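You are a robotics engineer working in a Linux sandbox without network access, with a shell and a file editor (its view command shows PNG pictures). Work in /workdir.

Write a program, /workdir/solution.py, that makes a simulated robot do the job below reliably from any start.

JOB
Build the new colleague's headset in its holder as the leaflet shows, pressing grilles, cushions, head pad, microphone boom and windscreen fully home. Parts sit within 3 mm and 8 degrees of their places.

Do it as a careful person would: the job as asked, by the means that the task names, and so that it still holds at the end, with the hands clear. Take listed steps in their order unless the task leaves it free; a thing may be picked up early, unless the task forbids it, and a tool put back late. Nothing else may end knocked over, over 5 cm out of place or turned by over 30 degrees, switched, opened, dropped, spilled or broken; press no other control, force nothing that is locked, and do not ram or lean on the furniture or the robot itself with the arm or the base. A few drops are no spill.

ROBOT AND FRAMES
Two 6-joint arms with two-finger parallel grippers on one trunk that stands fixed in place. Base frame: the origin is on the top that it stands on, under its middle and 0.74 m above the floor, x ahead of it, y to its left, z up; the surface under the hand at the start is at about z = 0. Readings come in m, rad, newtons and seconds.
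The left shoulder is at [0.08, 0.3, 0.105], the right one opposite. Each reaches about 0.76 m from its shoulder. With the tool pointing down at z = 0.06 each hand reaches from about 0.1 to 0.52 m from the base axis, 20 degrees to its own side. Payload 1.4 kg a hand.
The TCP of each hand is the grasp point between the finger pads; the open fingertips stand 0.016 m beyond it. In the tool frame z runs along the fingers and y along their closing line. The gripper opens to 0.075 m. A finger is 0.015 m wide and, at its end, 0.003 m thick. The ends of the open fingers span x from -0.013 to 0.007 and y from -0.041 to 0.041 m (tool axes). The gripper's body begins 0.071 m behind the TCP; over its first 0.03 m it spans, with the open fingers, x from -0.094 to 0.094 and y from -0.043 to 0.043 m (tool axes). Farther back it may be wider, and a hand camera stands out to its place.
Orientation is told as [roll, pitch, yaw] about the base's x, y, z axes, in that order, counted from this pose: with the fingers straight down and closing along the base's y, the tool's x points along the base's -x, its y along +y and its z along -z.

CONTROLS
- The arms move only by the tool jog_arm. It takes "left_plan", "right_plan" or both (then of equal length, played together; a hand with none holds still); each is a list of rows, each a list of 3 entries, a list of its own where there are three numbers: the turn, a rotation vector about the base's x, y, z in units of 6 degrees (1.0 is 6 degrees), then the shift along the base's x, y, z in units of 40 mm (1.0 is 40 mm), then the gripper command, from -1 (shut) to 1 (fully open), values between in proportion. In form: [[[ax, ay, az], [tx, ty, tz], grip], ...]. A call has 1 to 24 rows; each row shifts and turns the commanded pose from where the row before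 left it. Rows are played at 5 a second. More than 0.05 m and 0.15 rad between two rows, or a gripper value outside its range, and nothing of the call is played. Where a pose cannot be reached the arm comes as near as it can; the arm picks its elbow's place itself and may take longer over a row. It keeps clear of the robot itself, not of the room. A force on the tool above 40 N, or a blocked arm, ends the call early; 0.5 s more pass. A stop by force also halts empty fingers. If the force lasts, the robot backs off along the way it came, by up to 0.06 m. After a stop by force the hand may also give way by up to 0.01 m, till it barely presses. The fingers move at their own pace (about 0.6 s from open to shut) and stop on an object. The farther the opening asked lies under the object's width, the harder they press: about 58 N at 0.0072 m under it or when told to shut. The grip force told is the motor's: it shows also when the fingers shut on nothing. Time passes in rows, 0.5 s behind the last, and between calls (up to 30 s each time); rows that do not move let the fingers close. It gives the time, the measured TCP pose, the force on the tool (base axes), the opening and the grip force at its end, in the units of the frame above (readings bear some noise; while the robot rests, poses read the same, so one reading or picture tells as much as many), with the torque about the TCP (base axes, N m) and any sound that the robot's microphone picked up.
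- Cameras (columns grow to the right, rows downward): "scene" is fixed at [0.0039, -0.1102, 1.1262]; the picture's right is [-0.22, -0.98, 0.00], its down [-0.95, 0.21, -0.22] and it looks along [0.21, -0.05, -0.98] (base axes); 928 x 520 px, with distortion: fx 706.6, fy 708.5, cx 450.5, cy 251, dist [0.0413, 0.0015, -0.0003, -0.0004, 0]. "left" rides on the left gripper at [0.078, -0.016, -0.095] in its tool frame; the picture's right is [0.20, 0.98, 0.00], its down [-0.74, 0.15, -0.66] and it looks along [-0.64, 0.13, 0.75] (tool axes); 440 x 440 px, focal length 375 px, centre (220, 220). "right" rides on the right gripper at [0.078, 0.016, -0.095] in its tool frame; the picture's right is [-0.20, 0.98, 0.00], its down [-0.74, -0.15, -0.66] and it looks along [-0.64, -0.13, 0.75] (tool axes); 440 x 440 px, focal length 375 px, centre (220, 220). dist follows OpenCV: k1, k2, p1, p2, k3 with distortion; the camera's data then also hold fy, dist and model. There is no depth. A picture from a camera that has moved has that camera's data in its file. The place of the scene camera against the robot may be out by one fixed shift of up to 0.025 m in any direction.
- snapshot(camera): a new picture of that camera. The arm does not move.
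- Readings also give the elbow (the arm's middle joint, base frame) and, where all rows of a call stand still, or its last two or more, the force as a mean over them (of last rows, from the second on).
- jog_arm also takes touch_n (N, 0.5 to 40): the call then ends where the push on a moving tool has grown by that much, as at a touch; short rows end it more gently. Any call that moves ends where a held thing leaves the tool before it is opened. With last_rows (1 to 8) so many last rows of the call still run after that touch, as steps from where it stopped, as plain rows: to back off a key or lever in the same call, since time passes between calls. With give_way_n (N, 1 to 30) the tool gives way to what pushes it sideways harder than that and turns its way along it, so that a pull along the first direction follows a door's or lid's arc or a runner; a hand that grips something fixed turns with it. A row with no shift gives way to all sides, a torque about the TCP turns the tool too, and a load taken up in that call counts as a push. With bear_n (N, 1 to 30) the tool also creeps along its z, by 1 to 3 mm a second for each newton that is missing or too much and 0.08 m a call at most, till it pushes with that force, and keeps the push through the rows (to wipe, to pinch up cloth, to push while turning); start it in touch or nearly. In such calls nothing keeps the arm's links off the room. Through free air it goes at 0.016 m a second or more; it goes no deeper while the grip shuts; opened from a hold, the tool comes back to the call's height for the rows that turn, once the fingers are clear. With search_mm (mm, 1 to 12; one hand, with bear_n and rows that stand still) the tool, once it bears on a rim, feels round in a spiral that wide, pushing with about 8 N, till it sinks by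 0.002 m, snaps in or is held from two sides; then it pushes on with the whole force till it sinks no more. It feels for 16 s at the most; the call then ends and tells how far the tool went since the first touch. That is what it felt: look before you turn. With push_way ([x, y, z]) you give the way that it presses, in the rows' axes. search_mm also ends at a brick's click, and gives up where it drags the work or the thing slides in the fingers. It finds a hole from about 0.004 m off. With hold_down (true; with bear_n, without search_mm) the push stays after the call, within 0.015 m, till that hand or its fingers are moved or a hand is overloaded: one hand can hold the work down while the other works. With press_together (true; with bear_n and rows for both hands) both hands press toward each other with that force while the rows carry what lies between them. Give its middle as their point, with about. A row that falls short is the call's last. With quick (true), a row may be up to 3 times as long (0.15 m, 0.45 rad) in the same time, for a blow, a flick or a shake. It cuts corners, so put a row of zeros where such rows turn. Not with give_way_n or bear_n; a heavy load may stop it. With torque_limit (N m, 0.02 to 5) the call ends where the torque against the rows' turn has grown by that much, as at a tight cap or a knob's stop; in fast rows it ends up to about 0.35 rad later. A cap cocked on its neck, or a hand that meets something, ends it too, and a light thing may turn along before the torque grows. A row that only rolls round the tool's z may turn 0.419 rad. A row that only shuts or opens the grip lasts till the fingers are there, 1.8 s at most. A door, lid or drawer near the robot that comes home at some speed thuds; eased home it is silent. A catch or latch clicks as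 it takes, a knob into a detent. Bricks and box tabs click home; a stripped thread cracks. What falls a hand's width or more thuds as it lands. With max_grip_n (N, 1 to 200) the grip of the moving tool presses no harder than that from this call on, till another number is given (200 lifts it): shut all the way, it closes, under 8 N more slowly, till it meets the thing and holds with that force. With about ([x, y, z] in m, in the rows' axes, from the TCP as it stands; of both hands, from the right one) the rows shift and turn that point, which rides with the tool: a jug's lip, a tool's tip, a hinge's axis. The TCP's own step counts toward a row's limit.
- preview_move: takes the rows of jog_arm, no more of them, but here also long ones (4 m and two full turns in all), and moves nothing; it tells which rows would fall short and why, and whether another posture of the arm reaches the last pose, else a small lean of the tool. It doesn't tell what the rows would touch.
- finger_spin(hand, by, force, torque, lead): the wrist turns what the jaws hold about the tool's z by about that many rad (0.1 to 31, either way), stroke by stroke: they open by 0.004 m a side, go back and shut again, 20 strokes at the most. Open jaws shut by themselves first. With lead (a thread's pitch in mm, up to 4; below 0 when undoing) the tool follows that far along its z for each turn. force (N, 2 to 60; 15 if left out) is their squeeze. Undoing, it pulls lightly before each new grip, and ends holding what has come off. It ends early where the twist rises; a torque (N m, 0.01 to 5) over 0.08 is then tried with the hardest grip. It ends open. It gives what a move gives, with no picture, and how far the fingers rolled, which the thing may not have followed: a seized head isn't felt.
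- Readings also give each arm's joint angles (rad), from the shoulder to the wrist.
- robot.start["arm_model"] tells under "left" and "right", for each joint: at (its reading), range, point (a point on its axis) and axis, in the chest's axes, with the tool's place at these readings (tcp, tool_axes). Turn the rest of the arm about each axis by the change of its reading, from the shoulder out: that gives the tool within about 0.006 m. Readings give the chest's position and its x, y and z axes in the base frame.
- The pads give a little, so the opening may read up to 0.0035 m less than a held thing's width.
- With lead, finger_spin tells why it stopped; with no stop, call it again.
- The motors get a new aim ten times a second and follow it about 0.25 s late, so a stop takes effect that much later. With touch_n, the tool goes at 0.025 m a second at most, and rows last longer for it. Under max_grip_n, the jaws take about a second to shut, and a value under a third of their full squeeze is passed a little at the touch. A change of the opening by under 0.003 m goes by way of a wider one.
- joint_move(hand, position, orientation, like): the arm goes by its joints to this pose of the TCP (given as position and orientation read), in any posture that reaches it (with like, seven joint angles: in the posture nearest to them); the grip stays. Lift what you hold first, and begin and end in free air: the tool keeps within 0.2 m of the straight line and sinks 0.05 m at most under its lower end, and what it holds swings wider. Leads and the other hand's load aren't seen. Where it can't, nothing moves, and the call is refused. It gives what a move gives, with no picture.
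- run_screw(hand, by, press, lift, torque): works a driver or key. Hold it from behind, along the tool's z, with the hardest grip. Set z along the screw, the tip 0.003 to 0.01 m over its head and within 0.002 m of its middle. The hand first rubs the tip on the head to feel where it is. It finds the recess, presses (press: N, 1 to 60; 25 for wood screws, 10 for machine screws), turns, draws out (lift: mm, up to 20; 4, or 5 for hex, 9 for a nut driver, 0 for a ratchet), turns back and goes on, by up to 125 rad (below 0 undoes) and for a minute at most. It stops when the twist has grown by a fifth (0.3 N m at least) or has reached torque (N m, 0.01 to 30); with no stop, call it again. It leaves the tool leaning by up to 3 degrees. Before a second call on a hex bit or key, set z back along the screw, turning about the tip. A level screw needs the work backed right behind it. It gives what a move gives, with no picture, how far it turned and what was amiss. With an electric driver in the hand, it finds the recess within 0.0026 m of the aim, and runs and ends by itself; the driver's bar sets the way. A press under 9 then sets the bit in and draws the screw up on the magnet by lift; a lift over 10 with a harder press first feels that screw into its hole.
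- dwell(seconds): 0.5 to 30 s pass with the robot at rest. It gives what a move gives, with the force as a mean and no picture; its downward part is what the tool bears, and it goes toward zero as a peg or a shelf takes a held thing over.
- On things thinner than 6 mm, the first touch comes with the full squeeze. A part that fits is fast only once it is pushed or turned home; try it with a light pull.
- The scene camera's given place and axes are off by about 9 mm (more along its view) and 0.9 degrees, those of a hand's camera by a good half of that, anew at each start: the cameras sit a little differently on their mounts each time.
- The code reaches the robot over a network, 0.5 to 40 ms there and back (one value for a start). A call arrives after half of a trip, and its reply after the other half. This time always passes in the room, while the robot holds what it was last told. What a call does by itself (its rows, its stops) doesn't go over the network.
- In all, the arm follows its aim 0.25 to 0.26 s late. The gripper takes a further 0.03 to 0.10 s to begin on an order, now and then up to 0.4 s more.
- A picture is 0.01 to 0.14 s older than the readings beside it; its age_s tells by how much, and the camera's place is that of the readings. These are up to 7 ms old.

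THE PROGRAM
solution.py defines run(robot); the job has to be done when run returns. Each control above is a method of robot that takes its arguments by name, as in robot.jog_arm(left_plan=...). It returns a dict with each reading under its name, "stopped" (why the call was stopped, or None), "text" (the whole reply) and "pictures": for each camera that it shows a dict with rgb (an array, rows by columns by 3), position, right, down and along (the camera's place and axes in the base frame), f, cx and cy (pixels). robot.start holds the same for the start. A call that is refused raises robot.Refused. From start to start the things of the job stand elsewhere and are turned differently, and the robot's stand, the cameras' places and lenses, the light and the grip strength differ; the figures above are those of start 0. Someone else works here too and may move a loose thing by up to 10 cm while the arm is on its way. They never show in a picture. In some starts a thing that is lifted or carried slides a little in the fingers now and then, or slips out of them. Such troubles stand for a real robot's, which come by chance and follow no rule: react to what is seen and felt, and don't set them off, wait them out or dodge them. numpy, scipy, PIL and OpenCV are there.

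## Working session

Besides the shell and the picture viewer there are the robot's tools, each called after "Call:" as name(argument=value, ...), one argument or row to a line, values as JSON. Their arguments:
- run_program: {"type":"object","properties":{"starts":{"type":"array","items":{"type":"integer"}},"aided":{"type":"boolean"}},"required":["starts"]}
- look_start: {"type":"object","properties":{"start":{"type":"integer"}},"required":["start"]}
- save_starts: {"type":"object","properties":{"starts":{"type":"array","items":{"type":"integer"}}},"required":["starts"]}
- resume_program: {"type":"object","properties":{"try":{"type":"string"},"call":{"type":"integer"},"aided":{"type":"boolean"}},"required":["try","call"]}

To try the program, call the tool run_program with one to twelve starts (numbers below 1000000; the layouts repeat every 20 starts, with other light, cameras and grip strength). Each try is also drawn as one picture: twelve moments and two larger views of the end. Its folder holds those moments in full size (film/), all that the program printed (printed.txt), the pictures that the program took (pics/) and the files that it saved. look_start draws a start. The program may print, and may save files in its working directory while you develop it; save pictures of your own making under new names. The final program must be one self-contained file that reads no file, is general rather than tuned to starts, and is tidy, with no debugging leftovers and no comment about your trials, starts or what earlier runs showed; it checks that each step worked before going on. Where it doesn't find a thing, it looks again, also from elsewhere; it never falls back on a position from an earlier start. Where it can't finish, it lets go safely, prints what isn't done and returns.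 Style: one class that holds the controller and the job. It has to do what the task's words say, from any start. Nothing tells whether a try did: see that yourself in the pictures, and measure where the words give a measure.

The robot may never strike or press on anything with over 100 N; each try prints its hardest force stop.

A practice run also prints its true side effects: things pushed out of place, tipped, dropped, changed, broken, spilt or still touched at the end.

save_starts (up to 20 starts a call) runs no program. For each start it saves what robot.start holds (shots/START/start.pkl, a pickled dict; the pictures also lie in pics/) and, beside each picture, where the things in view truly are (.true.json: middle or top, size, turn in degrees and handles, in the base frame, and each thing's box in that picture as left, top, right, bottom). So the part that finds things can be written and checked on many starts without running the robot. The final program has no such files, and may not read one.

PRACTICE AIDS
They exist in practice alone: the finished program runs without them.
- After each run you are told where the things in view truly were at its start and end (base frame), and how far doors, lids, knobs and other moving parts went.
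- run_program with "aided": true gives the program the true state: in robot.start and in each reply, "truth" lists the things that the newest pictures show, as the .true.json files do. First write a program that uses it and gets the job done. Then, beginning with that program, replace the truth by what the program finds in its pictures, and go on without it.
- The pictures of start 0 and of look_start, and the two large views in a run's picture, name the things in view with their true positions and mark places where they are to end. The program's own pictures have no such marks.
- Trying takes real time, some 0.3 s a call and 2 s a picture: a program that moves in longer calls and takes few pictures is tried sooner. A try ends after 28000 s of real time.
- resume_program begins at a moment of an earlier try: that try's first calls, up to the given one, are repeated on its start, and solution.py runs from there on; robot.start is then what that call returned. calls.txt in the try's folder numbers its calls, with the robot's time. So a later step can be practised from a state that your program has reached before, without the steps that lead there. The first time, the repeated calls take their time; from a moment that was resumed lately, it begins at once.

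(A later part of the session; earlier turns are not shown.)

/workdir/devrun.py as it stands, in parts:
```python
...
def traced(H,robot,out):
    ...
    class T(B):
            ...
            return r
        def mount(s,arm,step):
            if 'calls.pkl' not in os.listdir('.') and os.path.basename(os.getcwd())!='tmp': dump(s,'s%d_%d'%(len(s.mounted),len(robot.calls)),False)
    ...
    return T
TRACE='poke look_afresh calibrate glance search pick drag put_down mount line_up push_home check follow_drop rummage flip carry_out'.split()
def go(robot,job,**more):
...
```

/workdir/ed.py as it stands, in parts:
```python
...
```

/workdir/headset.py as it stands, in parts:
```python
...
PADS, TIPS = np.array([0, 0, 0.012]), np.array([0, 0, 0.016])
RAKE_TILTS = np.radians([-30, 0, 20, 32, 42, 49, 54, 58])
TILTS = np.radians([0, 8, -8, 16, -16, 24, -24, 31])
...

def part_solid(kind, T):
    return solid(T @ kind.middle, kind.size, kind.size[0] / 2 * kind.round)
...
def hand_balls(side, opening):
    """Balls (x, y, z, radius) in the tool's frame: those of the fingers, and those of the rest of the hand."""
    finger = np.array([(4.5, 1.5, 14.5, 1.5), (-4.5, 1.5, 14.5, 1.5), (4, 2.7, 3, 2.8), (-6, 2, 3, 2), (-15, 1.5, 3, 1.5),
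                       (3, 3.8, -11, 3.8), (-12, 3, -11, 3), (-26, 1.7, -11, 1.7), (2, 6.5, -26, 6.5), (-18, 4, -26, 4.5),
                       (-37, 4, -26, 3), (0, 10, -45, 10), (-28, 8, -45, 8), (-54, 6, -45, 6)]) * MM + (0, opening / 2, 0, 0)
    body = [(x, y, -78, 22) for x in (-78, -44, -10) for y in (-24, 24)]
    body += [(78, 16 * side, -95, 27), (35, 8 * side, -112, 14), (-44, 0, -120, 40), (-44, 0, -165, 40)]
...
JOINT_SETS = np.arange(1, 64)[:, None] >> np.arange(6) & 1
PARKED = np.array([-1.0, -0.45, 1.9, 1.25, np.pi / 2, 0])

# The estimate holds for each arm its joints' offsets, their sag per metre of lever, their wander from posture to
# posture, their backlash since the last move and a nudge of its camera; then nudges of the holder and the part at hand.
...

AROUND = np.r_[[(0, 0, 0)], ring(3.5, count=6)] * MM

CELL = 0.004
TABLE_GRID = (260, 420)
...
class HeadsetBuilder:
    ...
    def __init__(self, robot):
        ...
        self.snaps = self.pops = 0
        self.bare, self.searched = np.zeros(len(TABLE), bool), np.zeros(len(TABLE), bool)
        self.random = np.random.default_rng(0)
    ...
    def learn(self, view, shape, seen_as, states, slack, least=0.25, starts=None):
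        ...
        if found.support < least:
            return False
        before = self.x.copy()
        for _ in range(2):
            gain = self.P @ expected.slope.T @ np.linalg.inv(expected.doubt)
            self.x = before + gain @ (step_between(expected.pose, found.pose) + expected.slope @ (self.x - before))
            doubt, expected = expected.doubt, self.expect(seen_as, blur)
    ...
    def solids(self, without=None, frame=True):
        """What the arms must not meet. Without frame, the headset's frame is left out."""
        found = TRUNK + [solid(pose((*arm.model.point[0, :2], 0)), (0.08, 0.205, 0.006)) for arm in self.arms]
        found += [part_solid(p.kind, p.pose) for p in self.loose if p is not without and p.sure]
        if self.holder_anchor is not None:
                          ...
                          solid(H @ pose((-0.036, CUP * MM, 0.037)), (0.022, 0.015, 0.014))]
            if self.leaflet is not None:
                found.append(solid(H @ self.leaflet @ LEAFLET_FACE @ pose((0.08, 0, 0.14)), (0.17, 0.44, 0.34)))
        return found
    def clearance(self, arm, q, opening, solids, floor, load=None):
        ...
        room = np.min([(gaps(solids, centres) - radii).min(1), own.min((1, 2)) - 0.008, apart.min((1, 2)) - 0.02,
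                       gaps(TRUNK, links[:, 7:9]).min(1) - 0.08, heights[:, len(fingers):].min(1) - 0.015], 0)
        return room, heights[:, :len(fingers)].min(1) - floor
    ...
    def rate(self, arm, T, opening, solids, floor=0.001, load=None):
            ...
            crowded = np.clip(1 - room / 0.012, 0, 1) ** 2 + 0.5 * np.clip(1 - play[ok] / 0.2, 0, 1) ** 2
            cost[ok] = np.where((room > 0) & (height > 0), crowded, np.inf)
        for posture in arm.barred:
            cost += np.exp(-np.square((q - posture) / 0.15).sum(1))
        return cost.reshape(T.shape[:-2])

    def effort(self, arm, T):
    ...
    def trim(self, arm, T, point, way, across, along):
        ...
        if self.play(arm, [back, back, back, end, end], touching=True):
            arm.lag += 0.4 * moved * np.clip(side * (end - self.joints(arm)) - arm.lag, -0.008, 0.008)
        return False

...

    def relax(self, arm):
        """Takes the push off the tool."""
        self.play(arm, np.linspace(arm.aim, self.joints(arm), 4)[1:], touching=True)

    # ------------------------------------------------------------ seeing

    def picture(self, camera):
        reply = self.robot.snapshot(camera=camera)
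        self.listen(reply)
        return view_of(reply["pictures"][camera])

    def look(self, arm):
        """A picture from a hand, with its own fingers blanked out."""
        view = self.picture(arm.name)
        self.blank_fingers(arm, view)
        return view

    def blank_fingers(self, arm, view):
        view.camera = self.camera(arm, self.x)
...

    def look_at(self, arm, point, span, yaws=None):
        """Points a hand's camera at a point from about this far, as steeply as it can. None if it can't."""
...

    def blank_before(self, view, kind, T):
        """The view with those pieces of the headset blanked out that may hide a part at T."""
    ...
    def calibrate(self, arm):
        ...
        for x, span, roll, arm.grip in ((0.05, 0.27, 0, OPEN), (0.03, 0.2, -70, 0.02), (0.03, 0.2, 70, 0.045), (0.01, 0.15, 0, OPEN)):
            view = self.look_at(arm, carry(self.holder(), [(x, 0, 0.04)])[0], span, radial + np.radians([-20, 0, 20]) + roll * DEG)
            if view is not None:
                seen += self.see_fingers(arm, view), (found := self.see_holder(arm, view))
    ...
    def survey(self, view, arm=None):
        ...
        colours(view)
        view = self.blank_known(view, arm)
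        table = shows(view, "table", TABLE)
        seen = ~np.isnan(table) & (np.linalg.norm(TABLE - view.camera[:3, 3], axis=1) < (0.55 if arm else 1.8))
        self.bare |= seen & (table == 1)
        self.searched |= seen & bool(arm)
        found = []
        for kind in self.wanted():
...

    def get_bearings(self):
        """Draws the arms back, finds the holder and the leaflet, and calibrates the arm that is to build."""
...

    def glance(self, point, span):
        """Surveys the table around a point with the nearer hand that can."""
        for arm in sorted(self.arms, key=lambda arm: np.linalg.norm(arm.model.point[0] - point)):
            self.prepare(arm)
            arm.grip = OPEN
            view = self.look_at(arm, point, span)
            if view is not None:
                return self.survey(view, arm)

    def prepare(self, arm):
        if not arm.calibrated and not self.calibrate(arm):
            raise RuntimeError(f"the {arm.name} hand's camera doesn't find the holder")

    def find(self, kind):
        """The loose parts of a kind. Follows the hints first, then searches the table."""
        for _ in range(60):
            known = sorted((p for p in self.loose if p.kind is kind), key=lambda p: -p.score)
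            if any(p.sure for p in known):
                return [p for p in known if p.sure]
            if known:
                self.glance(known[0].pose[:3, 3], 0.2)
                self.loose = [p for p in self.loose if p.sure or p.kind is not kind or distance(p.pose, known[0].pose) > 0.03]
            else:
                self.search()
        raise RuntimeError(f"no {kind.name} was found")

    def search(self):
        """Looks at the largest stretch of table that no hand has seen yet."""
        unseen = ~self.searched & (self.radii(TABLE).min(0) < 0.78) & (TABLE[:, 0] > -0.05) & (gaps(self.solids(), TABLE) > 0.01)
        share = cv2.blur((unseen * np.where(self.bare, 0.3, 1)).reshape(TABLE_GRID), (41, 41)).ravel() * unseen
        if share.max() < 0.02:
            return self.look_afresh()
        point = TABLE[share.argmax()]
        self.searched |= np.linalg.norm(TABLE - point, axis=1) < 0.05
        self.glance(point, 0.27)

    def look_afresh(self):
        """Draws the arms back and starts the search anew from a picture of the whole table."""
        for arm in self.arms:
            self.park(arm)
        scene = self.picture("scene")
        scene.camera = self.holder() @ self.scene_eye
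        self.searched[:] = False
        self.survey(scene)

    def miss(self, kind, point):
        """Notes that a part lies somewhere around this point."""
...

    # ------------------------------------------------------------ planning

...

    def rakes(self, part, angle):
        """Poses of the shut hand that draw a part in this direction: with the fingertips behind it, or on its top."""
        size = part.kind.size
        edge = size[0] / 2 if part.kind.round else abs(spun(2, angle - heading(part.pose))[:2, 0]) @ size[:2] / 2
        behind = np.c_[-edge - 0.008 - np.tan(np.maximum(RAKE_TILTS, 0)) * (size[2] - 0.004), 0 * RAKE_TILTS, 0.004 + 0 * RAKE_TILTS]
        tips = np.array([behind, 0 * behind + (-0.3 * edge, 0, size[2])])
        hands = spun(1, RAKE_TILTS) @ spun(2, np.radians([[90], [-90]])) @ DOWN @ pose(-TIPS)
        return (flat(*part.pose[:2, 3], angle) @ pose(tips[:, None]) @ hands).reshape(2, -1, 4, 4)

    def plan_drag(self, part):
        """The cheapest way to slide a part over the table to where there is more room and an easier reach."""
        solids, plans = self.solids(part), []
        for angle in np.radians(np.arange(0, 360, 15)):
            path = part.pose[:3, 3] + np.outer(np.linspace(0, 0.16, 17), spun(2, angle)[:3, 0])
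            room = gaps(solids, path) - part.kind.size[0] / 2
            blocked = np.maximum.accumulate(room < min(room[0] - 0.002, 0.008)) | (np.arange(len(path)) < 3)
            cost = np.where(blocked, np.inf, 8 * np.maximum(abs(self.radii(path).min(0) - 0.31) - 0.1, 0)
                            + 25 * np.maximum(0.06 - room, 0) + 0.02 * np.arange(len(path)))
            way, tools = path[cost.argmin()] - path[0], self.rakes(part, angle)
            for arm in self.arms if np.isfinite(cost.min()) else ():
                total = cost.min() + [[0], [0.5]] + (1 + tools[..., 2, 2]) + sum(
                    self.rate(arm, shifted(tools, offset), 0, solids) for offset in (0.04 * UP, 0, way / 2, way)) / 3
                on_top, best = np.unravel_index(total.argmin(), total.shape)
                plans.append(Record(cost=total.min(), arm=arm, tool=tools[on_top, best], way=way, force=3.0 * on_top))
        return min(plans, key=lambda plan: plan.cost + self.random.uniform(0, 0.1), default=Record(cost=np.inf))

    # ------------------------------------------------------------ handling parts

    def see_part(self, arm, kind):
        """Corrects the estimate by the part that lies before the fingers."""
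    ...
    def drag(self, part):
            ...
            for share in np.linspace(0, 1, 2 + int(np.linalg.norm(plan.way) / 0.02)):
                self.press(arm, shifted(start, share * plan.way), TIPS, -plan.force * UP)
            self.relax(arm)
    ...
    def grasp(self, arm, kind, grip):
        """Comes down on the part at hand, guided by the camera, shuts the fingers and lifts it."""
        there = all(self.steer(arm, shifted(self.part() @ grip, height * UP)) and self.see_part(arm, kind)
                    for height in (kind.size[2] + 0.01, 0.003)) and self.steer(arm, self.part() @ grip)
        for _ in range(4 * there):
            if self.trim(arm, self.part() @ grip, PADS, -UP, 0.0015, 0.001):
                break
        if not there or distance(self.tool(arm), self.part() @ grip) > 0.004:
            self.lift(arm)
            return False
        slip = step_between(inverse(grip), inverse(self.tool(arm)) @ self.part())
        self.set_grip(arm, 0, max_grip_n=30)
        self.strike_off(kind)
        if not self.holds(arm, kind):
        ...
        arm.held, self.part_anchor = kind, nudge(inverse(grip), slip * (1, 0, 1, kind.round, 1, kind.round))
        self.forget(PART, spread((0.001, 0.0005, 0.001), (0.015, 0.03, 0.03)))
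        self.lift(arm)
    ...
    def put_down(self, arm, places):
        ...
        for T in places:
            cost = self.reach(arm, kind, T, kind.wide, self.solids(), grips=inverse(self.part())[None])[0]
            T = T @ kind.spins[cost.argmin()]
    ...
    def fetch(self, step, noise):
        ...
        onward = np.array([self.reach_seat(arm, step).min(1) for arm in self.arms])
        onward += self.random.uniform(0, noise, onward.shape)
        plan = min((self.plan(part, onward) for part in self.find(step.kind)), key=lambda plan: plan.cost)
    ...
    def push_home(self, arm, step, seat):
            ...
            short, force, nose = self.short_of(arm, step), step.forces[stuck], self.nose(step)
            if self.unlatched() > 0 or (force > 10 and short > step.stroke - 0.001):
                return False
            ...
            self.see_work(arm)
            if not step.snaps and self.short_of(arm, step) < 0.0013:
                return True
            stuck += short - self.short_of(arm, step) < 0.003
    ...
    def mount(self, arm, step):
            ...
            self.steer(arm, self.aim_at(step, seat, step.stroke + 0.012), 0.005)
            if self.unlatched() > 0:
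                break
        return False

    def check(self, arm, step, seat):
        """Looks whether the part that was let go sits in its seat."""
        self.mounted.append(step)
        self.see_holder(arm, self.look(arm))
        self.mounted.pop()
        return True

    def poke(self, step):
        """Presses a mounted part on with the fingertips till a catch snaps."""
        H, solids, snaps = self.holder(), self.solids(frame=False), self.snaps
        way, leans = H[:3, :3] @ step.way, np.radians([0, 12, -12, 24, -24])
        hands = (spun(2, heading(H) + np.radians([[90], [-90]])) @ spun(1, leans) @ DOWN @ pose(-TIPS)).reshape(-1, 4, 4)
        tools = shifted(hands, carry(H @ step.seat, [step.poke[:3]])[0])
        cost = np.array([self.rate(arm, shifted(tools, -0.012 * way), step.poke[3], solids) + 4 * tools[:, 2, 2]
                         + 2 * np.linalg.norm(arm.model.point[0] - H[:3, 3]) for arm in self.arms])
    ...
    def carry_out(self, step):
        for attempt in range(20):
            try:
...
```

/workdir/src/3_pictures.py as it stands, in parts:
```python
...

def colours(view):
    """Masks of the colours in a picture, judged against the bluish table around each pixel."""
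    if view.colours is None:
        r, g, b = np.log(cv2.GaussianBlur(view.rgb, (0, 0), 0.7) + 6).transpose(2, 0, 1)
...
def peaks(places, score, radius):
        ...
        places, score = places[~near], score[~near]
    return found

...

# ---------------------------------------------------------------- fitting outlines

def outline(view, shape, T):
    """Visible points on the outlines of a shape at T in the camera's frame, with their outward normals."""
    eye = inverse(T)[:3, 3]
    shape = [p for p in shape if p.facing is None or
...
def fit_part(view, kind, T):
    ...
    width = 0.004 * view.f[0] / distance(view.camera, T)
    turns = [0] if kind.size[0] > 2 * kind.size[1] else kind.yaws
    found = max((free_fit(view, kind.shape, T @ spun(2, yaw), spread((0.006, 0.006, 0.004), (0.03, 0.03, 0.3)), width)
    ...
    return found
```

View /workdir/v/a.png

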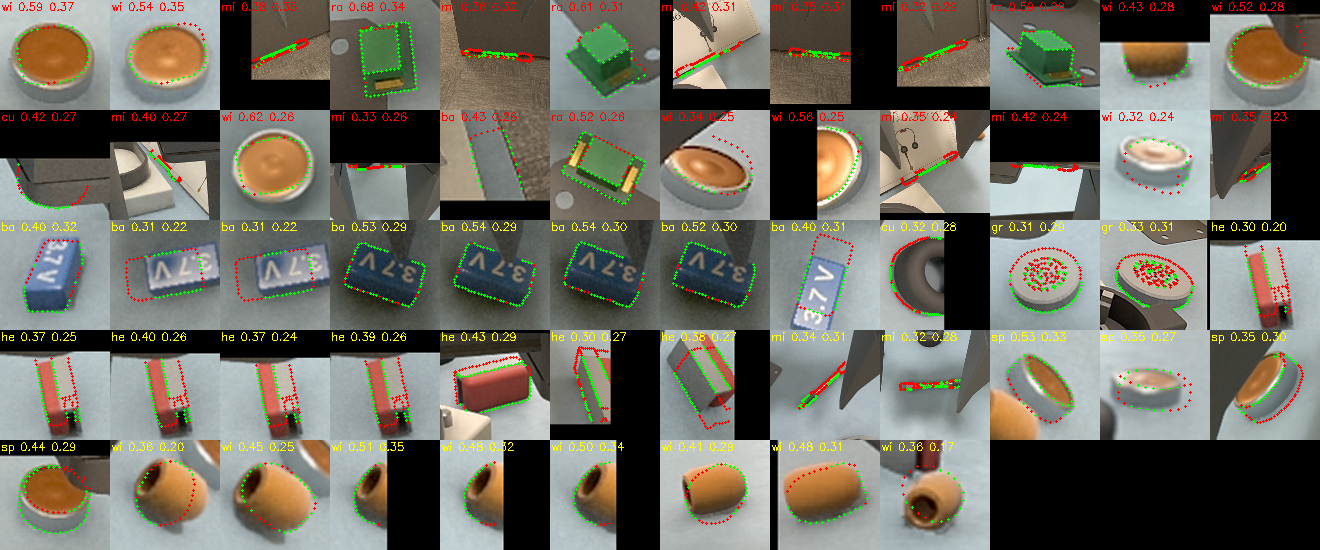

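```bash
cd /workdir && python - <<'E'
from ed import *
# ---- shapes
sub('2',"RAKE_TILTS = np.radians([-30, 0, 20, 32, 42, 49, 54, 58])","RAKE_TILTS = np.radians([-30, 0, 20, 32, 42, 49, 54, 58, 61])")
span('2',"    finger = np.array([(4.5, 1.5","    body = [(x, y, -78",'''    rows = ((4.5, -4.5, 2, 14.5, 1.5), (4.5, -10, 3, 9, 2), (4, -15, 4, 3, 2.4), (3.5, -20, 4, -4, 2.8), (3, -25, 5, -11, 3.4),
            (2, -31, 4, -18, 4.6), (2, -36, 5, -26, 6), (1, -45, 4, -35, 8), (0, -56, 4, -45, 10))
    finger = np.array([(x, radius + opening / 2 / MM, z, radius) for front, back, count, z, thick in rows
                       for x, radius in np.linspace((front, thick), (back, max(1.5, thick / 2)), count)]) * MM
''')
sub('2',"def part_solid(kind, T):",'''FOOT_PLATE = np.array([80, 205, 6])


def part_solid(kind, T):''')
# ---- pictures
span('3',"    turns = [0] if kind.size[0]","    found.shown = np.isfinite",'''    turns = [0] if kind.size[0] > 2 * kind.size[1] else kind.yaws
    doubt = spread((0.006, 0.006, 0.004), (0.03, 0.03, 0.3))
    found = max((free_fit(view, kind.shape, T @ spun(2, yaw), doubt, width) for yaw in turns), key=lambda f: f.support)
    if 0.15 < found.support < 0.55:
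        others = [free_fit(view, kind.shape, T, doubt, width) for T in shifted(laid_flat(view, found.pose, kind.rest), 2 * AROUND)]
        found = max([found] + others, key=lambda f: f.support)
    body = paint(view, kind.shape, found.pose) > 0
    around = grown(body, 4) & ~grown(body, 2) & ~view.hidden
    table, apart = (colours(view)[colour][around].sum() / (around.sum() + 1) for colour in ("table", "not " + kind.marks[0][0]))
    found.score = found.support * apart * (1 + table) / 2 * (found.count + 8) / (found.count + 20)
''')
sub('3',"# ---------------------------------------------------------------- fitting outlines\n","# ---------------------------------------------------------------- fitting outlines\n\nAROUND = np.r_[[(0, 0, 0)], ring(3.5, count=6)] * MM\n\n")
sub('4',"AROUND = np.r_[[(0, 0, 0)], ring(3.5, count=6)] * MM\n\n","")
# ---- control
sub('4',"PARKED = np.array([-1.0, -0.45, 1.9, 1.25, np.pi / 2, 0])\n","""PARKED = np.array([-1.0, -0.45, 1.9, 1.25, np.pi / 2, 0])
LOOKOUTS = np.array([PARKED, [-1.6, -0.2, 1.6, 1.25, np.pi / 2, 1.8], [-0.6, -0.7, 2.1, 1.4, np.pi / 2, 1.2]])
""")
sub('4',"self.bare, self.searched = np.zeros(len(TABLE), bool), np.zeros(len(TABLE), bool)","self.bare, self.odds = np.zeros(len(TABLE), bool), np.ones(len(TABLE))")
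sub('4',"""        found = TRUNK + [solid(pose((*arm.model.point[0, :2], 0)), (0.08, 0.205, 0.006)) for arm in self.arms]
""","""        found = TRUNK + [solid(flat(*arm.model.point[0, :2]), FOOT_PLATE * MM) for arm in self.arms]
""")
span('4',"            if self.leaflet is not None:\n                found.append","        return found",'''            foot, width = (flat(0.2, 0), 0.7) if self.leaflet is None else (self.leaflet, 0.44)
            found.append(solid(H @ foot @ LEAFLET_FACE @ pose((0.08, 0, 0.14)), (0.17, width, 0.34)))
''')
sub('4',"heights[:, len(fingers):].min(1) - 0.015], 0)","heights[:, len(fingers):].min(1) - 0.007], 0)")
sub('4',"np.where((room > 0) & (height > 0), crowded, np.inf)","np.where((room > 0.001) & (height > 0), crowded, np.inf)")
sub('4',"""        for posture in arm.barred:
            cost += np.exp(-np.square((q - posture) / 0.15).sum(1))
        return cost.reshape(T.shape[:-2])
""","""        failed = sum(np.exp(-np.square((q - posture) / 0.2).sum(1)) for posture in arm.barred)
        return (cost + np.where(failed < 1.3, failed, np.inf)).reshape(T.shape[:-2])
""")
sub('4',"""            arm.lag += 0.4 * moved * np.clip(side * (end - self.joints(arm)) - arm.lag, -0.008, 0.008)
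""","""            arm.lag += 0.4 * moved * (np.clip(side * (end - self.joints(arm)), 0, 1.5 * FRICTION) - arm.lag)
""")
span('4',"    def relax(self, arm):",None,'''    def relax(self, arm):
        """Takes the push off the tool."""
        self.play(arm, np.linspace(arm.aim, self.joints(arm), 4)[1:], touching=True)

    def feel_table(self, arm):
        """Lets the open fingertips touch the table and corrects the estimate by that. False if they meet something else."""
        corners = TIPS + box((-0.006, 0.006), (self.width(arm) / 2 + 0.001) * np.array([-1, 1]), (0,))
        tip = corners[carry(self.tool(arm), corners)[:, 2].argmin()]
        self.press(arm, shifted(self.tool(arm), -(carry(self.tool(arm), [tip])[0, 2] + 0.003) * UP), tip, -1.5 * UP)
        expected = self.expect(lambda x: self.tool(arm, x) @ pose(tip), spread(0.0004, 0))
        height, slope, doubt = expected.pose[2, 3] + 0.0005, expected.slope[2], expected.doubt[2, 2]
        if height < 0.006:
            gain = self.P @ slope / doubt
            self.x -= gain * height
            self.P -= np.outer(gain, gain) * doubt
        self.relax(arm)
        return height < 0.006
''')
# ---- seeing
span('5',"    def look(self, arm):","    def blank_fingers",'''    def overview(self, view=None):
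        """A picture of the whole table, with the arms blanked out."""
        view = view or self.picture("scene")
        if self.scene_eye is not None:
            view.camera = self.holder() @ self.scene_eye
        view.hidden = self.arms_in(view)
        return view

    def look(self, arm):
        """A picture from a hand, with its own fingers blanked out."""
        view = self.picture(arm.name)
        self.blank_fingers(arm, view)
        return view

''')
span('5',"    def look_at(self","    def blank_before",'''    def outlooks(self, arm, point, span, yaws=np.radians(ANY_TURN[::2])):
        """Tool poses from which the camera sees a point, and their cost: low for a steep, free view from about this far."""
        R = (spun(2, yaws)[:, None] @ spun(1, np.radians([20, 0, -20, -40, -60])) @ DOWN).reshape(-1, 1, 4, 4)
        spans, ray = span * np.array([0.8, 1, 1.3, 1.7, 2.2]), np.array([0, -0.17, 0.985])
        T = (pose(point) @ R @ pose(-carry(arm.eye, np.outer(spans, ray)))).reshape(-1, 4, 4)
        cameras, solids = T @ arm.eye, self.solids()
        sight = np.linspace(cameras[:, :3, 3], point, 12, axis=1)[:, :-2]
        links, radii = link_balls(forward(arm.model, self.solve(arm, T)[0]).points)
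        own = np.linalg.norm(sight[:, :, None] - links[:, None, :8], axis=-1) - radii[:8]
        others = np.linalg.norm(sight[:, :, None] - self.other(arm).parked[0], axis=-1) - self.other(arm).parked[1]
        covered = np.min([own.min(2), others.min(2), gaps(solids, sight)], 0).min(1) < 0.003
        return T, (self.rate(arm, T, OPEN, solids, 0.04, self.load(arm)) + 3 * (1 + cameras[:, 2, :3] @ ray) + 3 * covered
                   + 2 * abs(np.log(distance(cameras, pose(point)) / span)) + 0.1 * self.effort(arm, T)
                   + self.random.uniform(0, 0.2, len(T)))

    def look_from(self, arm, poses, cost):
        """A picture from the cheapest of these tool poses that the arm gets to, or None."""
        for best in cost.argsort()[:4]:
            if np.isfinite(cost[best]) and self.travel(arm, poses[best]):
                return self.look(arm)

    def arms_in(self, view, arm=None):
        """Where a picture shows the arms. arm is the one whose camera took it."""
        mask = np.zeros(view.hidden.shape, np.uint8)
        for other in self.arms:
            q = self.joints(other)
            centres, radii = arm_balls(other.model, other.side, q + self.bend(other, q, self.x))
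            for centre, radius in list(zip(carry(inverse(view.camera), centres), radii))[:7 if other is arm else None]:
                if centre[2] > 0.06:
                    u, v = np.clip(pixels(view, centre), -3000, 3000)
                    cv2.circle(mask, (int(u), int(v)), int(0.8 * radius * view.f[0] / centre[2]), 1, -1)
        return mask > 0

    def blank_known(self, view, arm=None):
        """The view with the robot, the holder and the leaflet blanked out too. The arms' foot plates count as table."""
        back, masks = inverse(view.camera), dict(colours(view))
        shape = PLATE_SHAPE + self.assembly() + ([] if self.leaflet is None else placed(LEAFLET_SHAPE, self.leaflet))
        known = paint(view, placed(shape, self.holder()) + [piece(lathe([(50, 0), (50, 60)]), None, 1)], back) > 0
        plates = [piece(box(*np.outer(FOOT_PLATE, (-0.5, 0.5))) + a.model.point[0] * (1, 1, 0) / MM, None, 1) for a in self.arms]
        plates = (paint(view, plates, back) > 0) & masks["dark"]
        masks.update({"table": masks["table"] | plates, "not dark": masks["not dark"] | plates, "dark": masks["dark"] & ~plates})
        hidden = view.hidden | known | (arm is not None and self.arms_in(view, arm))
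        return Record(**{**vars(view), "colours": masks, "hidden": hidden})

''')
sub('5',"""            view = self.look_at(arm, carry(self.holder(), [(x, 0, 0.04)])[0], span, radial + np.radians([-20, 0, 20]) + roll * DEG)
""","""            point, yaws = carry(self.holder(), [(x, 0, 0.04)])[0], radial + np.radians([-20, 0, 20]) + roll * DEG
            view = self.look_from(arm, *self.outlooks(arm, point, span, yaws))
""")
sub('5',"""        colours(view)
        view = self.blank_known(view, arm)
""","""        view = self.blank_known(view, arm)
""")
sub('5',"""        self.searched |= seen & bool(arm)
""","""        self.odds = np.where(seen, 0.1 * self.odds if arm else np.minimum(self.odds, np.where(table == 1, 0.1, np.inf)), self.odds)
""")
span('5',"    def get_bearings(self):",None,'''    def find_holder(self, view):
        """Looks for the holder all over a picture. Gives its pose in the camera's frame, or None."""
        cells = box(np.arange(0.1, 0.65, 0.006), np.arange(-0.5, 0.5, 0.006), (0,))
        seen = self.spot_holder(view, cells, np.radians(np.arange(-90, 91, 5)))
        if seen is not None:
            self.holder_anchor = laid_flat(view, seen, 0)
            self.forget(HOLDER, spread((0.025, 0.025, 0.0002), (0.0005, 0.0005, 0.04)))
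        return seen

    def get_bearings(self):
        """Draws the arms back till the holder and the leaflet are found, and calibrates the arm that is to build."""
        scenes, seen = [self.overview(view_of(self.reading["pictures"]["scene"]))], None
        for posture in LOOKOUTS:
            for arm in self.arms:
                q = self.joints(arm)
                self.follow(arm, [q, np.r_[min(q[0] - 0.4, (q[0] + posture[0]) / 2), q[1:]], posture])
            scenes.insert(0, self.overview())
            for scene in scenes:
                seen = self.find_holder(scene) if seen is None else seen
            for arm in self.arms:
                if self.holder_anchor is None:
                    self.find_holder(self.look(arm))
            for scene in scenes:
                if self.holder_anchor is not None and self.leaflet is None:
                    self.see_leaflet(scene)
            if self.leaflet is not None:
                break
        if self.holder_anchor is None:
            raise RuntimeError("the holder wasn't found")
        self.prepare(self.arms[self.radii(self.holder()[:3, 3]).argmin()])
        self.scene_eye = inverse(self.holder()) @ scenes[0].camera if seen is None else inverse(seen)
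        for scene in scenes[::-1]:
            scene.camera = self.holder() @ self.scene_eye
            self.survey(scene)
''')
# ---- handling
span('6',"    def glance(self","    def prepare",'''    def glance(self, point, span):
        """Surveys the table around a point with the hand that sees it best."""
        choices = [(arm, *self.outlooks(arm, point, span)) for arm in self.arms]
        for arm, poses, cost in sorted(choices, key=lambda choice: choice[2].min() + 0.5 * (not choice[0].calibrated)):
            self.prepare(arm)
            arm.grip = OPEN
            view = self.look_from(arm, poses, cost)
            if view is not None:
                return self.survey(view, arm)

''')
span('6',"    def find(self, kind):","    # ------------------------------------------------------------ planning",'''    def find(self, kind):
        """The loose parts of a kind. Follows the hints and searches the table by turns."""
        for turn_number in range(70):
            known = [p for p in self.loose if p.kind is kind]
            if any(p.sure for p in known):
                return [p for p in known if p.sure]
            if known and turn_number % 3 < 2:
                hint = max(known, key=lambda p: p.score * self.random.uniform(0.6, 1))
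                self.glance(hint.pose[:3, 3], 0.2)
                self.loose = [p for p in self.loose if p.sure or p.kind is not kind or distance(p.pose, hint.pose) > 0.03]
            else:
                self.search()
        raise RuntimeError(f"no {kind.name} was found")

    def search(self):
        """Looks where a part most likely lies unseen, and then at the whole table anew."""
        bare = cv2.erode(self.bare.reshape(TABLE_GRID).astype(np.uint8), np.ones((5, 5), np.uint8))
        table = cv2.fillConvexPoly(np.zeros(TABLE_GRID), cv2.convexHull(cv2.findNonZero(bare)), 1).ravel()
        x, y, _ = carry(inverse(self.holder()), TABLE).T
        likely = (table > 0) & (TABLE[:, 0] > -0.05) & ((x < 0.19) | (abs(y) > 0.2))
        odds = self.odds * np.where(likely, 1, 0.01) * (self.radii(TABLE).min(0) < 0.78) * (gaps(self.solids(), TABLE) > -0.004)
        odds *= (gaps(self.solids(), TABLE + 0.01 * UP) > 0.005) & (self.radii(TABLE).min(0) > 0.055)
        point = TABLE[(cv2.blur(odds.reshape(TABLE_GRID), (31, 31)).ravel() * odds ** 0.25).argmax()]
        self.odds[np.linalg.norm(TABLE - point, axis=1) < 0.05] *= 0.3
        self.glance(point, 0.27)
        self.survey(self.overview())

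    def miss(self, kind, point):
        """Notes that a part lies somewhere around this point."""
        self.odds += 10 * np.exp(-np.square((TABLE - point)[:, :2] / 0.09).sum(1))
        self.loose.append(Record(kind=kind, pose=flat(*point[:2], 0, kind.rest), score=1.0, sure=False))

''')
sub('6'," * (gaps(self.solids(), TABLE) > -0.004)\n","\n")
sub('6',"""        odds = self.odds * np.where(likely, 1, 0.01) * (self.radii(TABLE).min(0) < 0.78)
        odds *= (gaps(self.solids(), TABLE + 0.01 * UP) > 0.005) & (self.radii(TABLE).min(0) > 0.055)
""","""        free = (abs(self.radii(TABLE).min(0) - 0.415) < 0.36) & (gaps(self.solids(), TABLE + 0.01 * UP) > 0.005)
        odds = self.odds * np.where(likely, 1, 0.01) * free
""")
span('6',"    def rakes(self","    # ------------------------------------------------------------ handling parts",'''    def rakes(self, part, angle):
        """Poses of the shut hand that draw a part in this direction, and their cost: with the fingertips
        on the table behind it, or hooked over its top edge."""
        x, _, z = carry(flat(0, 0, heading(part.pose) - angle, part.kind.rest), np.vstack([p.points for p in part.kind.shape])).T
        slopes = np.tan(np.maximum(RAKE_TILTS, 0))
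        behind = np.c_[x.min() - 0.008 - slopes * (z.max() - 0.004), 0 * slopes, 0.004 + 0 * slopes]
        hooked = 0 * behind + (x[z > z.max() - 0.003].min() - 0.005, 0, max(z.max() - 0.007, 0.004))
        swings = np.radians([0, 35, -35])[:, None, None]
        hands = spun(2, swings) @ spun(1, RAKE_TILTS) @ spun(2, np.radians([[90], [-90]])) @ DOWN @ pose(-TIPS)
        tools = flat(*part.pose[:2, 3], angle) @ pose(np.array([behind, hooked])[:, None, None]) @ hands
        return tools, np.reshape([0, 0.4], (2, 1, 1, 1)) + abs(swings) + 1 + tools[..., 2, 2]

    def plan_drag(self, part):
        """The cheapest way to slide a part over the table to where there is more room and an easier reach."""
        solids, plans = self.solids(part), []
        for angle in np.radians(np.arange(0, 360, 15)):
            path = part.pose[:3, 3] + np.outer(np.linspace(0, 0.16, 17), spun(2, angle)[:3, 0])
            room = gaps(solids, path + 0.004 * UP) - part.kind.size[0] / 2
            blocked = np.maximum.accumulate(room < min(room[0] - 0.002, 0.008)) | (np.arange(len(path)) < 3)
            awkward = np.maximum(abs(self.radii(path).min(0) - 0.31) - 0.1, 0) + np.maximum(0.15 - path[:, 0], 0)
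            cost = np.where(blocked, np.inf, 8 * awkward + 25 * np.maximum(0.06 - room, 0) + 0.02 * np.arange(len(path)))
            way, (tools, strain) = path[cost.argmin()] - path[0], self.rakes(part, angle)
            for arm in self.arms if np.isfinite(cost.min()) else ():
                total = cost.min() + strain + self.random.uniform(0, 0.1, strain.shape) + sum(
                    self.rate(arm, shifted(tools, offset), 0, solids) for offset in (0.03 * UP, 0, way / 2, way)) / 3
                plans.append(Record(cost=total.min(), arm=arm, tool=tools.reshape(-1, 4, 4)[total.argmin()], way=way))
        return min(plans, key=lambda plan: plan.cost, default=Record(cost=np.inf))

''')
sub('6',"""            return False
        self.loose = [p for p in self.loose if p.kind is not part.kind or distance(p.pose, part.pose) > 0.015]
""","""            return False
        if abs(self.width(arm) - opening) > 0.002:
            self.set_grip(arm, opening)
        self.loose = [p for p in self.loose if p.kind is not part.kind or distance(p.pose, part.pose) > 0.015]
""")
sub('6',"self.press(arm, shifted(start, share * plan.way), TIPS, -plan.force * UP)","self.press(arm, shifted(start, share * plan.way), TIPS, -0.5 * UP)")
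span('6',"        there = all(self.steer(","        slip = step_between",'''        there = all(self.steer(arm, shifted(self.part() @ grip, height * UP)) and self.see_part(arm, kind)
                    for height in (kind.size[2] + 0.01, 0.003))
        there = there and (self.part()[2, 3] > 0.02 or self.feel_table(arm)) and self.steer(arm, self.part() @ grip)
        for _ in range(4 * there):
            if self.trim(arm, self.part() @ grip, PADS, -UP, 0.0015, 0.001):
                break
        if not there or distance(self.tool(arm), self.part() @ grip) > 0.004:
            arm.barred.append(self.solve(arm, self.part() @ grip)[0])
            self.lift(arm)
            return False
''')
sub('6',"self.forget(PART, spread((0.001, 0.0005, 0.001), (0.015, 0.03, 0.03)))","self.forget(PART, spread((0.001, 0.0005, 0.0006), (0.015, 0.03, 0.03)))")
sub('6',"cost = self.reach(arm, kind, T, kind.wide, self.solids(), grips=inverse(self.part())[None])[0]","cost = self.reach(arm, kind, shifted(T, 0.005 * UP), kind.wide, self.solids(), grips=inverse(self.part())[None])[0]")
# ---- building
sub('7',"if self.unlatched() > 0 or (force > 10 and short > step.stroke - 0.001):","if force > 10 and short > step.stroke - 0.001:")
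sub('7',"""            if not step.snaps and self.short_of(arm, step) < 0.0013:
""","""            if self.short_of(arm, step) < 0.0013 and (not step.snaps or force > 8 and not step.wobble):
""")
sub('7',"""            if self.unlatched() > 0:
                break
        return False
""","""        return False
""")
span('7',"    def check(self","    def poke",'''    def check(self, arm, step, seat):
        """Looks whether the part that was let go sits in its seat."""
        view = self.look(arm)
        self.mounted.append(step)
        self.see_holder(arm, view)
        self.mounted.pop()
        T = self.holder() @ seat
        view = self.blank_before(view, step.kind, T)
        fits = [free_fit(view, step.kind.shape, start, spread((0.002, 0.002, 0.001), (0.03, 0.03, 0.1)), 4) for start in shifted(T, AROUND)]
        found = max(fits, key=lambda f: f.support)
        self.checked = (found.support, found.count, step_between(T, laid_flat(view, found.pose, T[2, 3])) * 1000)
        return True

''')
s=open('devrun.py').read()
s=s.replace("        def mount(s,arm,step):","""        def feel_table(s,arm):
            z=s.tool(arm,s.x*1)[2,3]; x0=s.x.copy(); r=B.feel_table(s,arm); log('  FEEL',r,'shift %.1f'%((s.tool(arm,x0)[2,3]-s.tool(arm)[2,3])*1000),'tip now %.1f'%(H.carry(s.tool(arm),[H.TIPS])[0,2]*1000),'F',s.robot.calls[-2][2][arm.name+'_ft_force'],'mount',((s.x-x0)[arm.first+H.MOUNT[:3]]*1000).round(1)); return r
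        def check(s,arm,step,seat):
            r=B.check(s,arm,step,seat)
            if hasattr(s,'checked'): log('  CHECK',step.kind.name,'%.2f %d'%s.checked[:2],s.checked[2].round(1))
            return r
        def mount(s,arm,step):""").replace("'poke look_afresh calibrate glance search pick drag put_down mount line_up push_home check follow_drop","'poke calibrate glance search pick drag put_down mount line_up push_home follow_drop")
open('devrun.py','w').write(s)
E
sh mk.sh; cat > t.py <<'E'
from feas import *
b=setup(0)
for arm in b.arms:
    for q in LOOKOUTS:
        T=forward(arm.model,q).tool; C=T@arm.eye; print(arm.name,T[:3,3],'cam',C[:3,3],'along',C[:3,2], b.clearance(arm,q[None],OPEN,TRUNK,0))
print(len(hand_balls(1,0)[0]))
for n in (5,17,9):
    b=setup(n)
    for p in b.loose:
        if not np.isfinite(b.takes(p.kind,p.pose,b.solids(p))).any():
            t=time.time(); pl=b.plan_drag(p)
            print(n,p.kind.name,p.pose[:2,3],'r %.3f'%b.radii(p.pose[:3,3]).min(),'cost %.2f'%pl.cost,*((pl.arm.name,'way',pl.way,'tip',carry(pl.tool,[TIPS])[0]-p.pose[:3,3],'tilt %.0f'%np.degrees(np.arccos(-pl.tool[2,2]))) if np.isfinite(pl.cost) else ()),'%.1fs'%(time.time()-t))
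E
python t.py
```

```text
left [0.17  0.472 0.196] cam [0.124 0.37  0.248] along [ 0.377  0.832 -0.408] (array([0.059]), array([0.179]))
left [0.093 0.622 0.257] cam [0.166 0.609 0.357] along [-0.598  0.097 -0.795] (array([0.155]), array([0.225]))
left [0.204 0.349 0.176] cam [0.212 0.259 0.261] along [-0.071  0.735 -0.675] (array([0.048]), array([0.148]))
right [ 0.17  -0.472  0.196] cam [ 0.124 -0.37   0.248] along [ 0.377 -0.832 -0.408] (array([0.059]), array([0.179]))
right [ 0.094 -0.622  0.258] cam [ 0.166 -0.609  0.357] along [-0.598 -0.097 -0.795] (array([0.155]), array([0.225]))
right [ 0.204 -0.349  0.176] cam [ 0.212 -0.259  0.261] along [-0.071 -0.735 -0.675] (array([0.048]), array([0.148]))
70
5 radio board [0.762 0.395] r 0.709 cost 2.33 left way [-0.16  0.    0.  ] tip [0.014 0.    0.004] tilt 54 0.2s
5 speaker [0.787 0.318] r 0.727 cost 5.17 left way [-0.015  0.026  0.   ] tip [ 0.019 -0.032  0.004] tilt 58 0.2s
17 cushion [ 0.772 -0.278] r 0.712 cost 2.44 right way [-0.155 -0.041  0.   ] tip [0.03  0.008 0.019] tilt 58 0.2s
17 windscreen [ 0.66  -0.424] r 0.613 cost 0.95 right way [-0.16  0.    0.  ] tip [ 0.033  0.    -0.007] tilt 32 0.4s
9 battery [0.036 0.097] r 0.205 cost 1.23 left way [0.015 0.026 0.   ] tip [-0.012 -0.021  0.004] tilt 20 1.1s
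9 grille [0.622 0.554] r 0.617 cost 1.37 left way [-0.078 -0.078  0.   ] tip [0.028 0.028 0.004] tilt 42 0.4s
```

```bash
cd /workdir && python - <<'E'
from ed import *
sub('4',"[-1.6, -0.2, 1.6, 1.25, np.pi / 2, 1.8], [-0.6, -0.7, 2.1, 1.4, np.pi / 2, 1.2]","[-1.6, -0.2, 1.6, 1.25, np.pi / 2, -1.9], [-0.7, -0.5, 1.7, 1.4, np.pi / 2, -1.5]")
span('6',"    def plan_drag(self","    # ------------------------------------------------------------ handling parts",'''    def plan_drag(self, part):
        """The cheapest way to slide a part over the table to where there is more room and an easier reach."""
        kind, solids, plans = part.kind, self.solids(part), []
        turns = spun(2, np.radians([0] if kind.round else [0, 40, -40]))
        for angle in np.radians(np.arange(0, 360, 15)):
            ways = np.outer(np.linspace(0, 0.16, 17), spun(2, angle)[:3, 0])
            path = part.pose[:3, 3] + ways
            room = gaps(solids, path + 0.004 * UP) - kind.size[0] / 2
            blocked = np.maximum.accumulate(room < min(room[0] - 0.002, 0.008))
            cost = 8 * np.maximum(abs(self.radii(path).min(0) - 0.31) - 0.1, 0) + 25 * np.maximum(0.05 - room, 0)
            tools, strain = self.rakes(part, angle)
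            for arm in self.arms:
                start = strain + sum(self.rate(arm, shifted(tools, z * UP), 0, solids) for z in (0, 0.03)) / 3
                for end in [end for end in (3, 6, 9, 12, 16) if not blocked[end] and np.isfinite(start).any()]:
                    best = start.argsort(None)[:20]
                    hands = tools.reshape(-1, 4, 4)[best]
                    total = start.flat[best] + sum(self.rate(arm, shifted(hands, k * ways[end]), 0, solids) for k in (0.5, 1)) / 3
                    plans.append(Record(cost=total.min() + cost[end] + 0.02 * end + self.random.uniform(0, 0.15),
                                        arm=arm, tool=hands[total.argmin()], way=ways[end]))
        plans = sorted(plans, key=lambda plan: plan.cost)[:30]
        for plan in plans:
            plan.cost += 2 * np.mean([np.isinf(self.takes(kind, shifted(T, plan.way), solids)).all() for T in part.pose @ turns])
        return min(plans, key=lambda plan: plan.cost, default=Record(cost=np.inf))

''')
E
sh mk.sh; cat > t.py <<'E'
from feas import *
b=setup(0)
for arm in b.arms[:1]:
    for q in LOOKOUTS:
        T=forward(arm.model,q).tool; C=T@arm.eye; print(arm.name,T[:3,3],'cam',C[:3,3],'along',C[:3,2], b.clearance(arm,q[None],OPEN,TRUNK,0))
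for n in range(20):
    b=setup(n)
    if b is None: continue
    for p in sorted(b.loose,key=lambda p:KINDS.index(p.kind) if 0 else [k.name for k in KINDS].index(p.kind.name)):
        if not np.isfinite(b.takes(p.kind,p.pose,b.solids(p))).any():
            t=time.time(); pl=b.plan_drag(p)
            print(n,p.kind.name,p.pose[:2,3],'r %.3f'%b.radii(p.pose[:3,3]).min(),'cost %.2f'%pl.cost,*((pl.arm.name,'way',pl.way[:2],'tip',carry(pl.tool,[TIPS])[0]-p.pose[:3,3],'tilt %.0f'%np.degrees(np.arccos(-pl.tool[2,2]))) if np.isfinite(pl.cost) else ()),'%.1fs'%(time.time()-t))
        b.loose=[o for o in b.loose if o is not p]
E
python t.py | grep -v skip
```

```text
left [0.17  0.472 0.196] cam [0.124 0.37  0.248] along [ 0.377  0.832 -0.408] (array([0.059]), array([0.179]))
left [0.009 0.623 0.259] cam [-0.069  0.585  0.348] along [ 0.642  0.303 -0.705] (array([0.155]), array([0.227]))
left [0.201 0.476 0.274] cam [0.1   0.491 0.344] along [ 0.821 -0.134 -0.556] (array([0.116]), array([0.24]))
3 windscreen [ 0.719 -0.221] r 0.664 cost 1.86 right way [-0.155 -0.041] tip [0.012 0.003 0.004] tilt 49 1.1s
4 battery [ 0.133 -0.356] r 0.092 cost 0.92 right way [ 0.045 -0.078] tip [-0.013  0.023  0.004] tilt 42 1.4s
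5 radio board [0.762 0.395] r 0.709 cost 2.36 left way [-0.16  0.  ] tip [0.014 0.    0.004] tilt 54 0.5s
5 speaker [0.787 0.318] r 0.727 cost 5.79 left way [-0.029  0.008] tip [ 0.022 -0.006  0.004] tilt 58 0.3s
6 head pad [ 0.654 -0.499] r 0.626 cost 1.16 right way [-0.139  0.08 ] tip [ 0.039 -0.023  0.004] tilt 42 0.7s
6 windscreen [ 0.65  -0.407] r 0.600 cost 0.80 right way [-0.155  0.041] tip [ 0.033 -0.009 -0.007] tilt 32 1.5s
7 battery [ 0.539 -0.532] r 0.532 cost 0.38 right way [-0.116  0.031] tip [ 0.019 -0.005  0.004] tilt 20 1.2s
8 cushion [ 0.715 -0.195] r 0.663 cost 5.28 right way [-0.026 -0.015] tip [0.027 0.015 0.019] tilt 54 0.3s
8 windscreen [ 0.665 -0.284] r 0.605 cost 0.80 right way [-0.16  0.  ] tip [ 0.032  0.    -0.007] tilt 32 1.6s
9 battery [0.036 0.097] r 0.205 cost 1.32 left way [0.026 0.015] tip [-0.02  -0.012  0.004] tilt 32 1.8s
9 grille [0.622 0.554] r 0.617 cost 1.02 left way [-0.139 -0.08 ] tip [0.034 0.019 0.004] tilt 42 0.9s
13 windscreen [ 0.676 -0.285] r 0.616 cost 0.99 right way [-0.155 -0.041] tip [ 0.034  0.009 -0.007] tilt 32 1.3s
14 speaker [ 0.686 -0.154] r 0.643 cost 2.23 right way [-0.113 -0.113] tip [0.027 0.027 0.004] tilt 58 0.3s
17 cushion [ 0.772 -0.278] r 0.712 cost 2.51 right way [-0.16  0.  ] tip [0.031 0.    0.019] tilt 61 0.4s
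17 windscreen [ 0.66  -0.424] r 0.613 cost 0.96 right way [-0.16  0.  ] tip [ 0.033  0.    -0.007] tilt 32 1.4s
```

```bash
cd /workdir && cat > t.py <<'E'
from feas import *
b=setup(0); arm=b.arms[0]
for q in ([-0.2,-0.45,1.5,1.5,np.pi/2,-1.2],[-0.2,-0.3,1.4,1.5,1.2,-1.2],[-0.2,-0.3,1.4,1.5,1.9,-1.2],[-0.2,-0.4,1.45,1.45,np.pi/2,-1.5],[0.1,-0.4,1.45,1.45,np.pi/2,-1.2]):
    q=np.array(q); T=forward(arm.model,q).tool; C=T@arm.eye; print(q,T[:3,3],'cam',C[:3,3],'az %.0f dep %.0f'%(np.degrees(np.arctan2(C[1,2],C[0,2])),-np.degrees(np.arcsin(C[2,2]))), b.clearance(arm,q[None],OPEN,TRUNK,0))
b=setup(5); print([(p.kind.name,p.pose[:2,3].round(2).tolist()) for p in b.loose if p.pose[0,3]>.45])
b=setup(8); print([(p.kind.name,p.pose[:2,3].round(2).tolist()) for p in b.loose if p.pose[0,3]>.45])
E
python t.py
```

```text
[-0.2   -0.45   1.5    1.5    1.571 -1.2  ] [0.256 0.382 0.308] cam [0.156 0.43  0.363] az -26 dep 25 (array([0.157]), array([0.274]))
[-0.2 -0.3  1.4  1.5  1.2 -1.2] [0.305 0.327 0.305] cam [0.217 0.408 0.338] az -43 dep 14 (array([0.16]), array([0.275]))
[-0.2 -0.3  1.4  1.5  1.9 -1.2] [0.269 0.437 0.327] cam [0.17 0.45 0.4 ] az -8 dep 36 (array([0.172]), array([0.291]))
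[-0.2   -0.4    1.45   1.45   1.571 -1.5  ] [0.288 0.391 0.328] cam [0.2   0.451 0.391] az -35 dep 30 (array([0.169]), array([0.291]))
[ 0.1   -0.4    1.45   1.45   1.571 -1.2  ] [0.294 0.318 0.32 ] cam [0.21  0.393 0.37 ] az -42 dep 23 (array([0.172]), array([0.284]))
[('radio board', [0.76, 0.4]), ('speaker', [0.79, 0.32]), ('microphone boom', [0.6, 0.24])]
[('speaker', [0.48, -0.32]), ('cushion', [0.72, -0.2]), ('head pad', [0.54, -0.35]), ('windscreen', [0.66, -0.28])]
```

```bash
cd /workdir && cat > t.py <<'E'
from feas import *
b=setup(0)
for q in ([0.2,-0.4,1.5,1.5,1.8,-1.9],[0.0,-0.4,1.5,1.5,1.7,-1.95],[0.3,-0.4,1.5,1.5,1.8,-1.7]):
  for arm in b.arms:
    q=np.array(q); T=forward(arm.model,q).tool; C=T@arm.eye; print(q,T[:3,3],'cam',C[:3,3],'az %.0f dep %.0f'%(np.degrees(np.arctan2(C[1,2],C[0,2])),-np.degrees(np.arcsin(C[2,2]))), b.clearance(arm,q[None],OPEN,TRUNK,0))
E
python t.py; python - <<'E'
from ed import *
sub('4',"[-0.7, -0.5, 1.7, 1.4, np.pi / 2, -1.5]","[0.2, -0.4, 1.5, 1.5, 1.75, -1.9]")
sub('7',"for attempt in range(20):","for attempt in range(30):")
sub('6',"self.random.uniform(0, noise, onward.shape)","self.random.uniform(0, noise, onward.shape)")
E
sh mk.sh; cp shim.py solution.py
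```

```text
[ 0.2 -0.4  1.5  1.5  1.8 -1.9] [0.308 0.33  0.326] cam [0.272 0.393 0.426] az -62 dep 53 (array([0.166]), array([0.294]))
[ 0.2 -0.4  1.5  1.5  1.8 -1.9] [ 0.308 -0.33   0.326] cam [ 0.272 -0.394  0.426] az 62 dep 53 (array([0.166]), array([0.294]))
[ 0.   -0.4   1.5   1.5   1.7  -1.95] [0.303 0.362 0.321] cam [0.261 0.427 0.418] az -59 dep 51 (array([0.165]), array([0.289]))
[ 0.   -0.4   1.5   1.5   1.7  -1.95] [ 0.303 -0.362  0.321] cam [ 0.261 -0.428  0.418] az 59 dep 51 (array([0.165]), array([0.289]))
[ 0.3 -0.4  1.5  1.5  1.8 -1.7] [0.303 0.309 0.322] cam [0.26  0.38  0.414] az -60 dep 47 (array([0.171]), array([0.288]))
[ 0.3 -0.4  1.5  1.5  1.8 -1.7] [ 0.303 -0.309  0.322] cam [ 0.261 -0.38   0.414] az 60 dep 47 (array([0.171]), array([0.288]))
```

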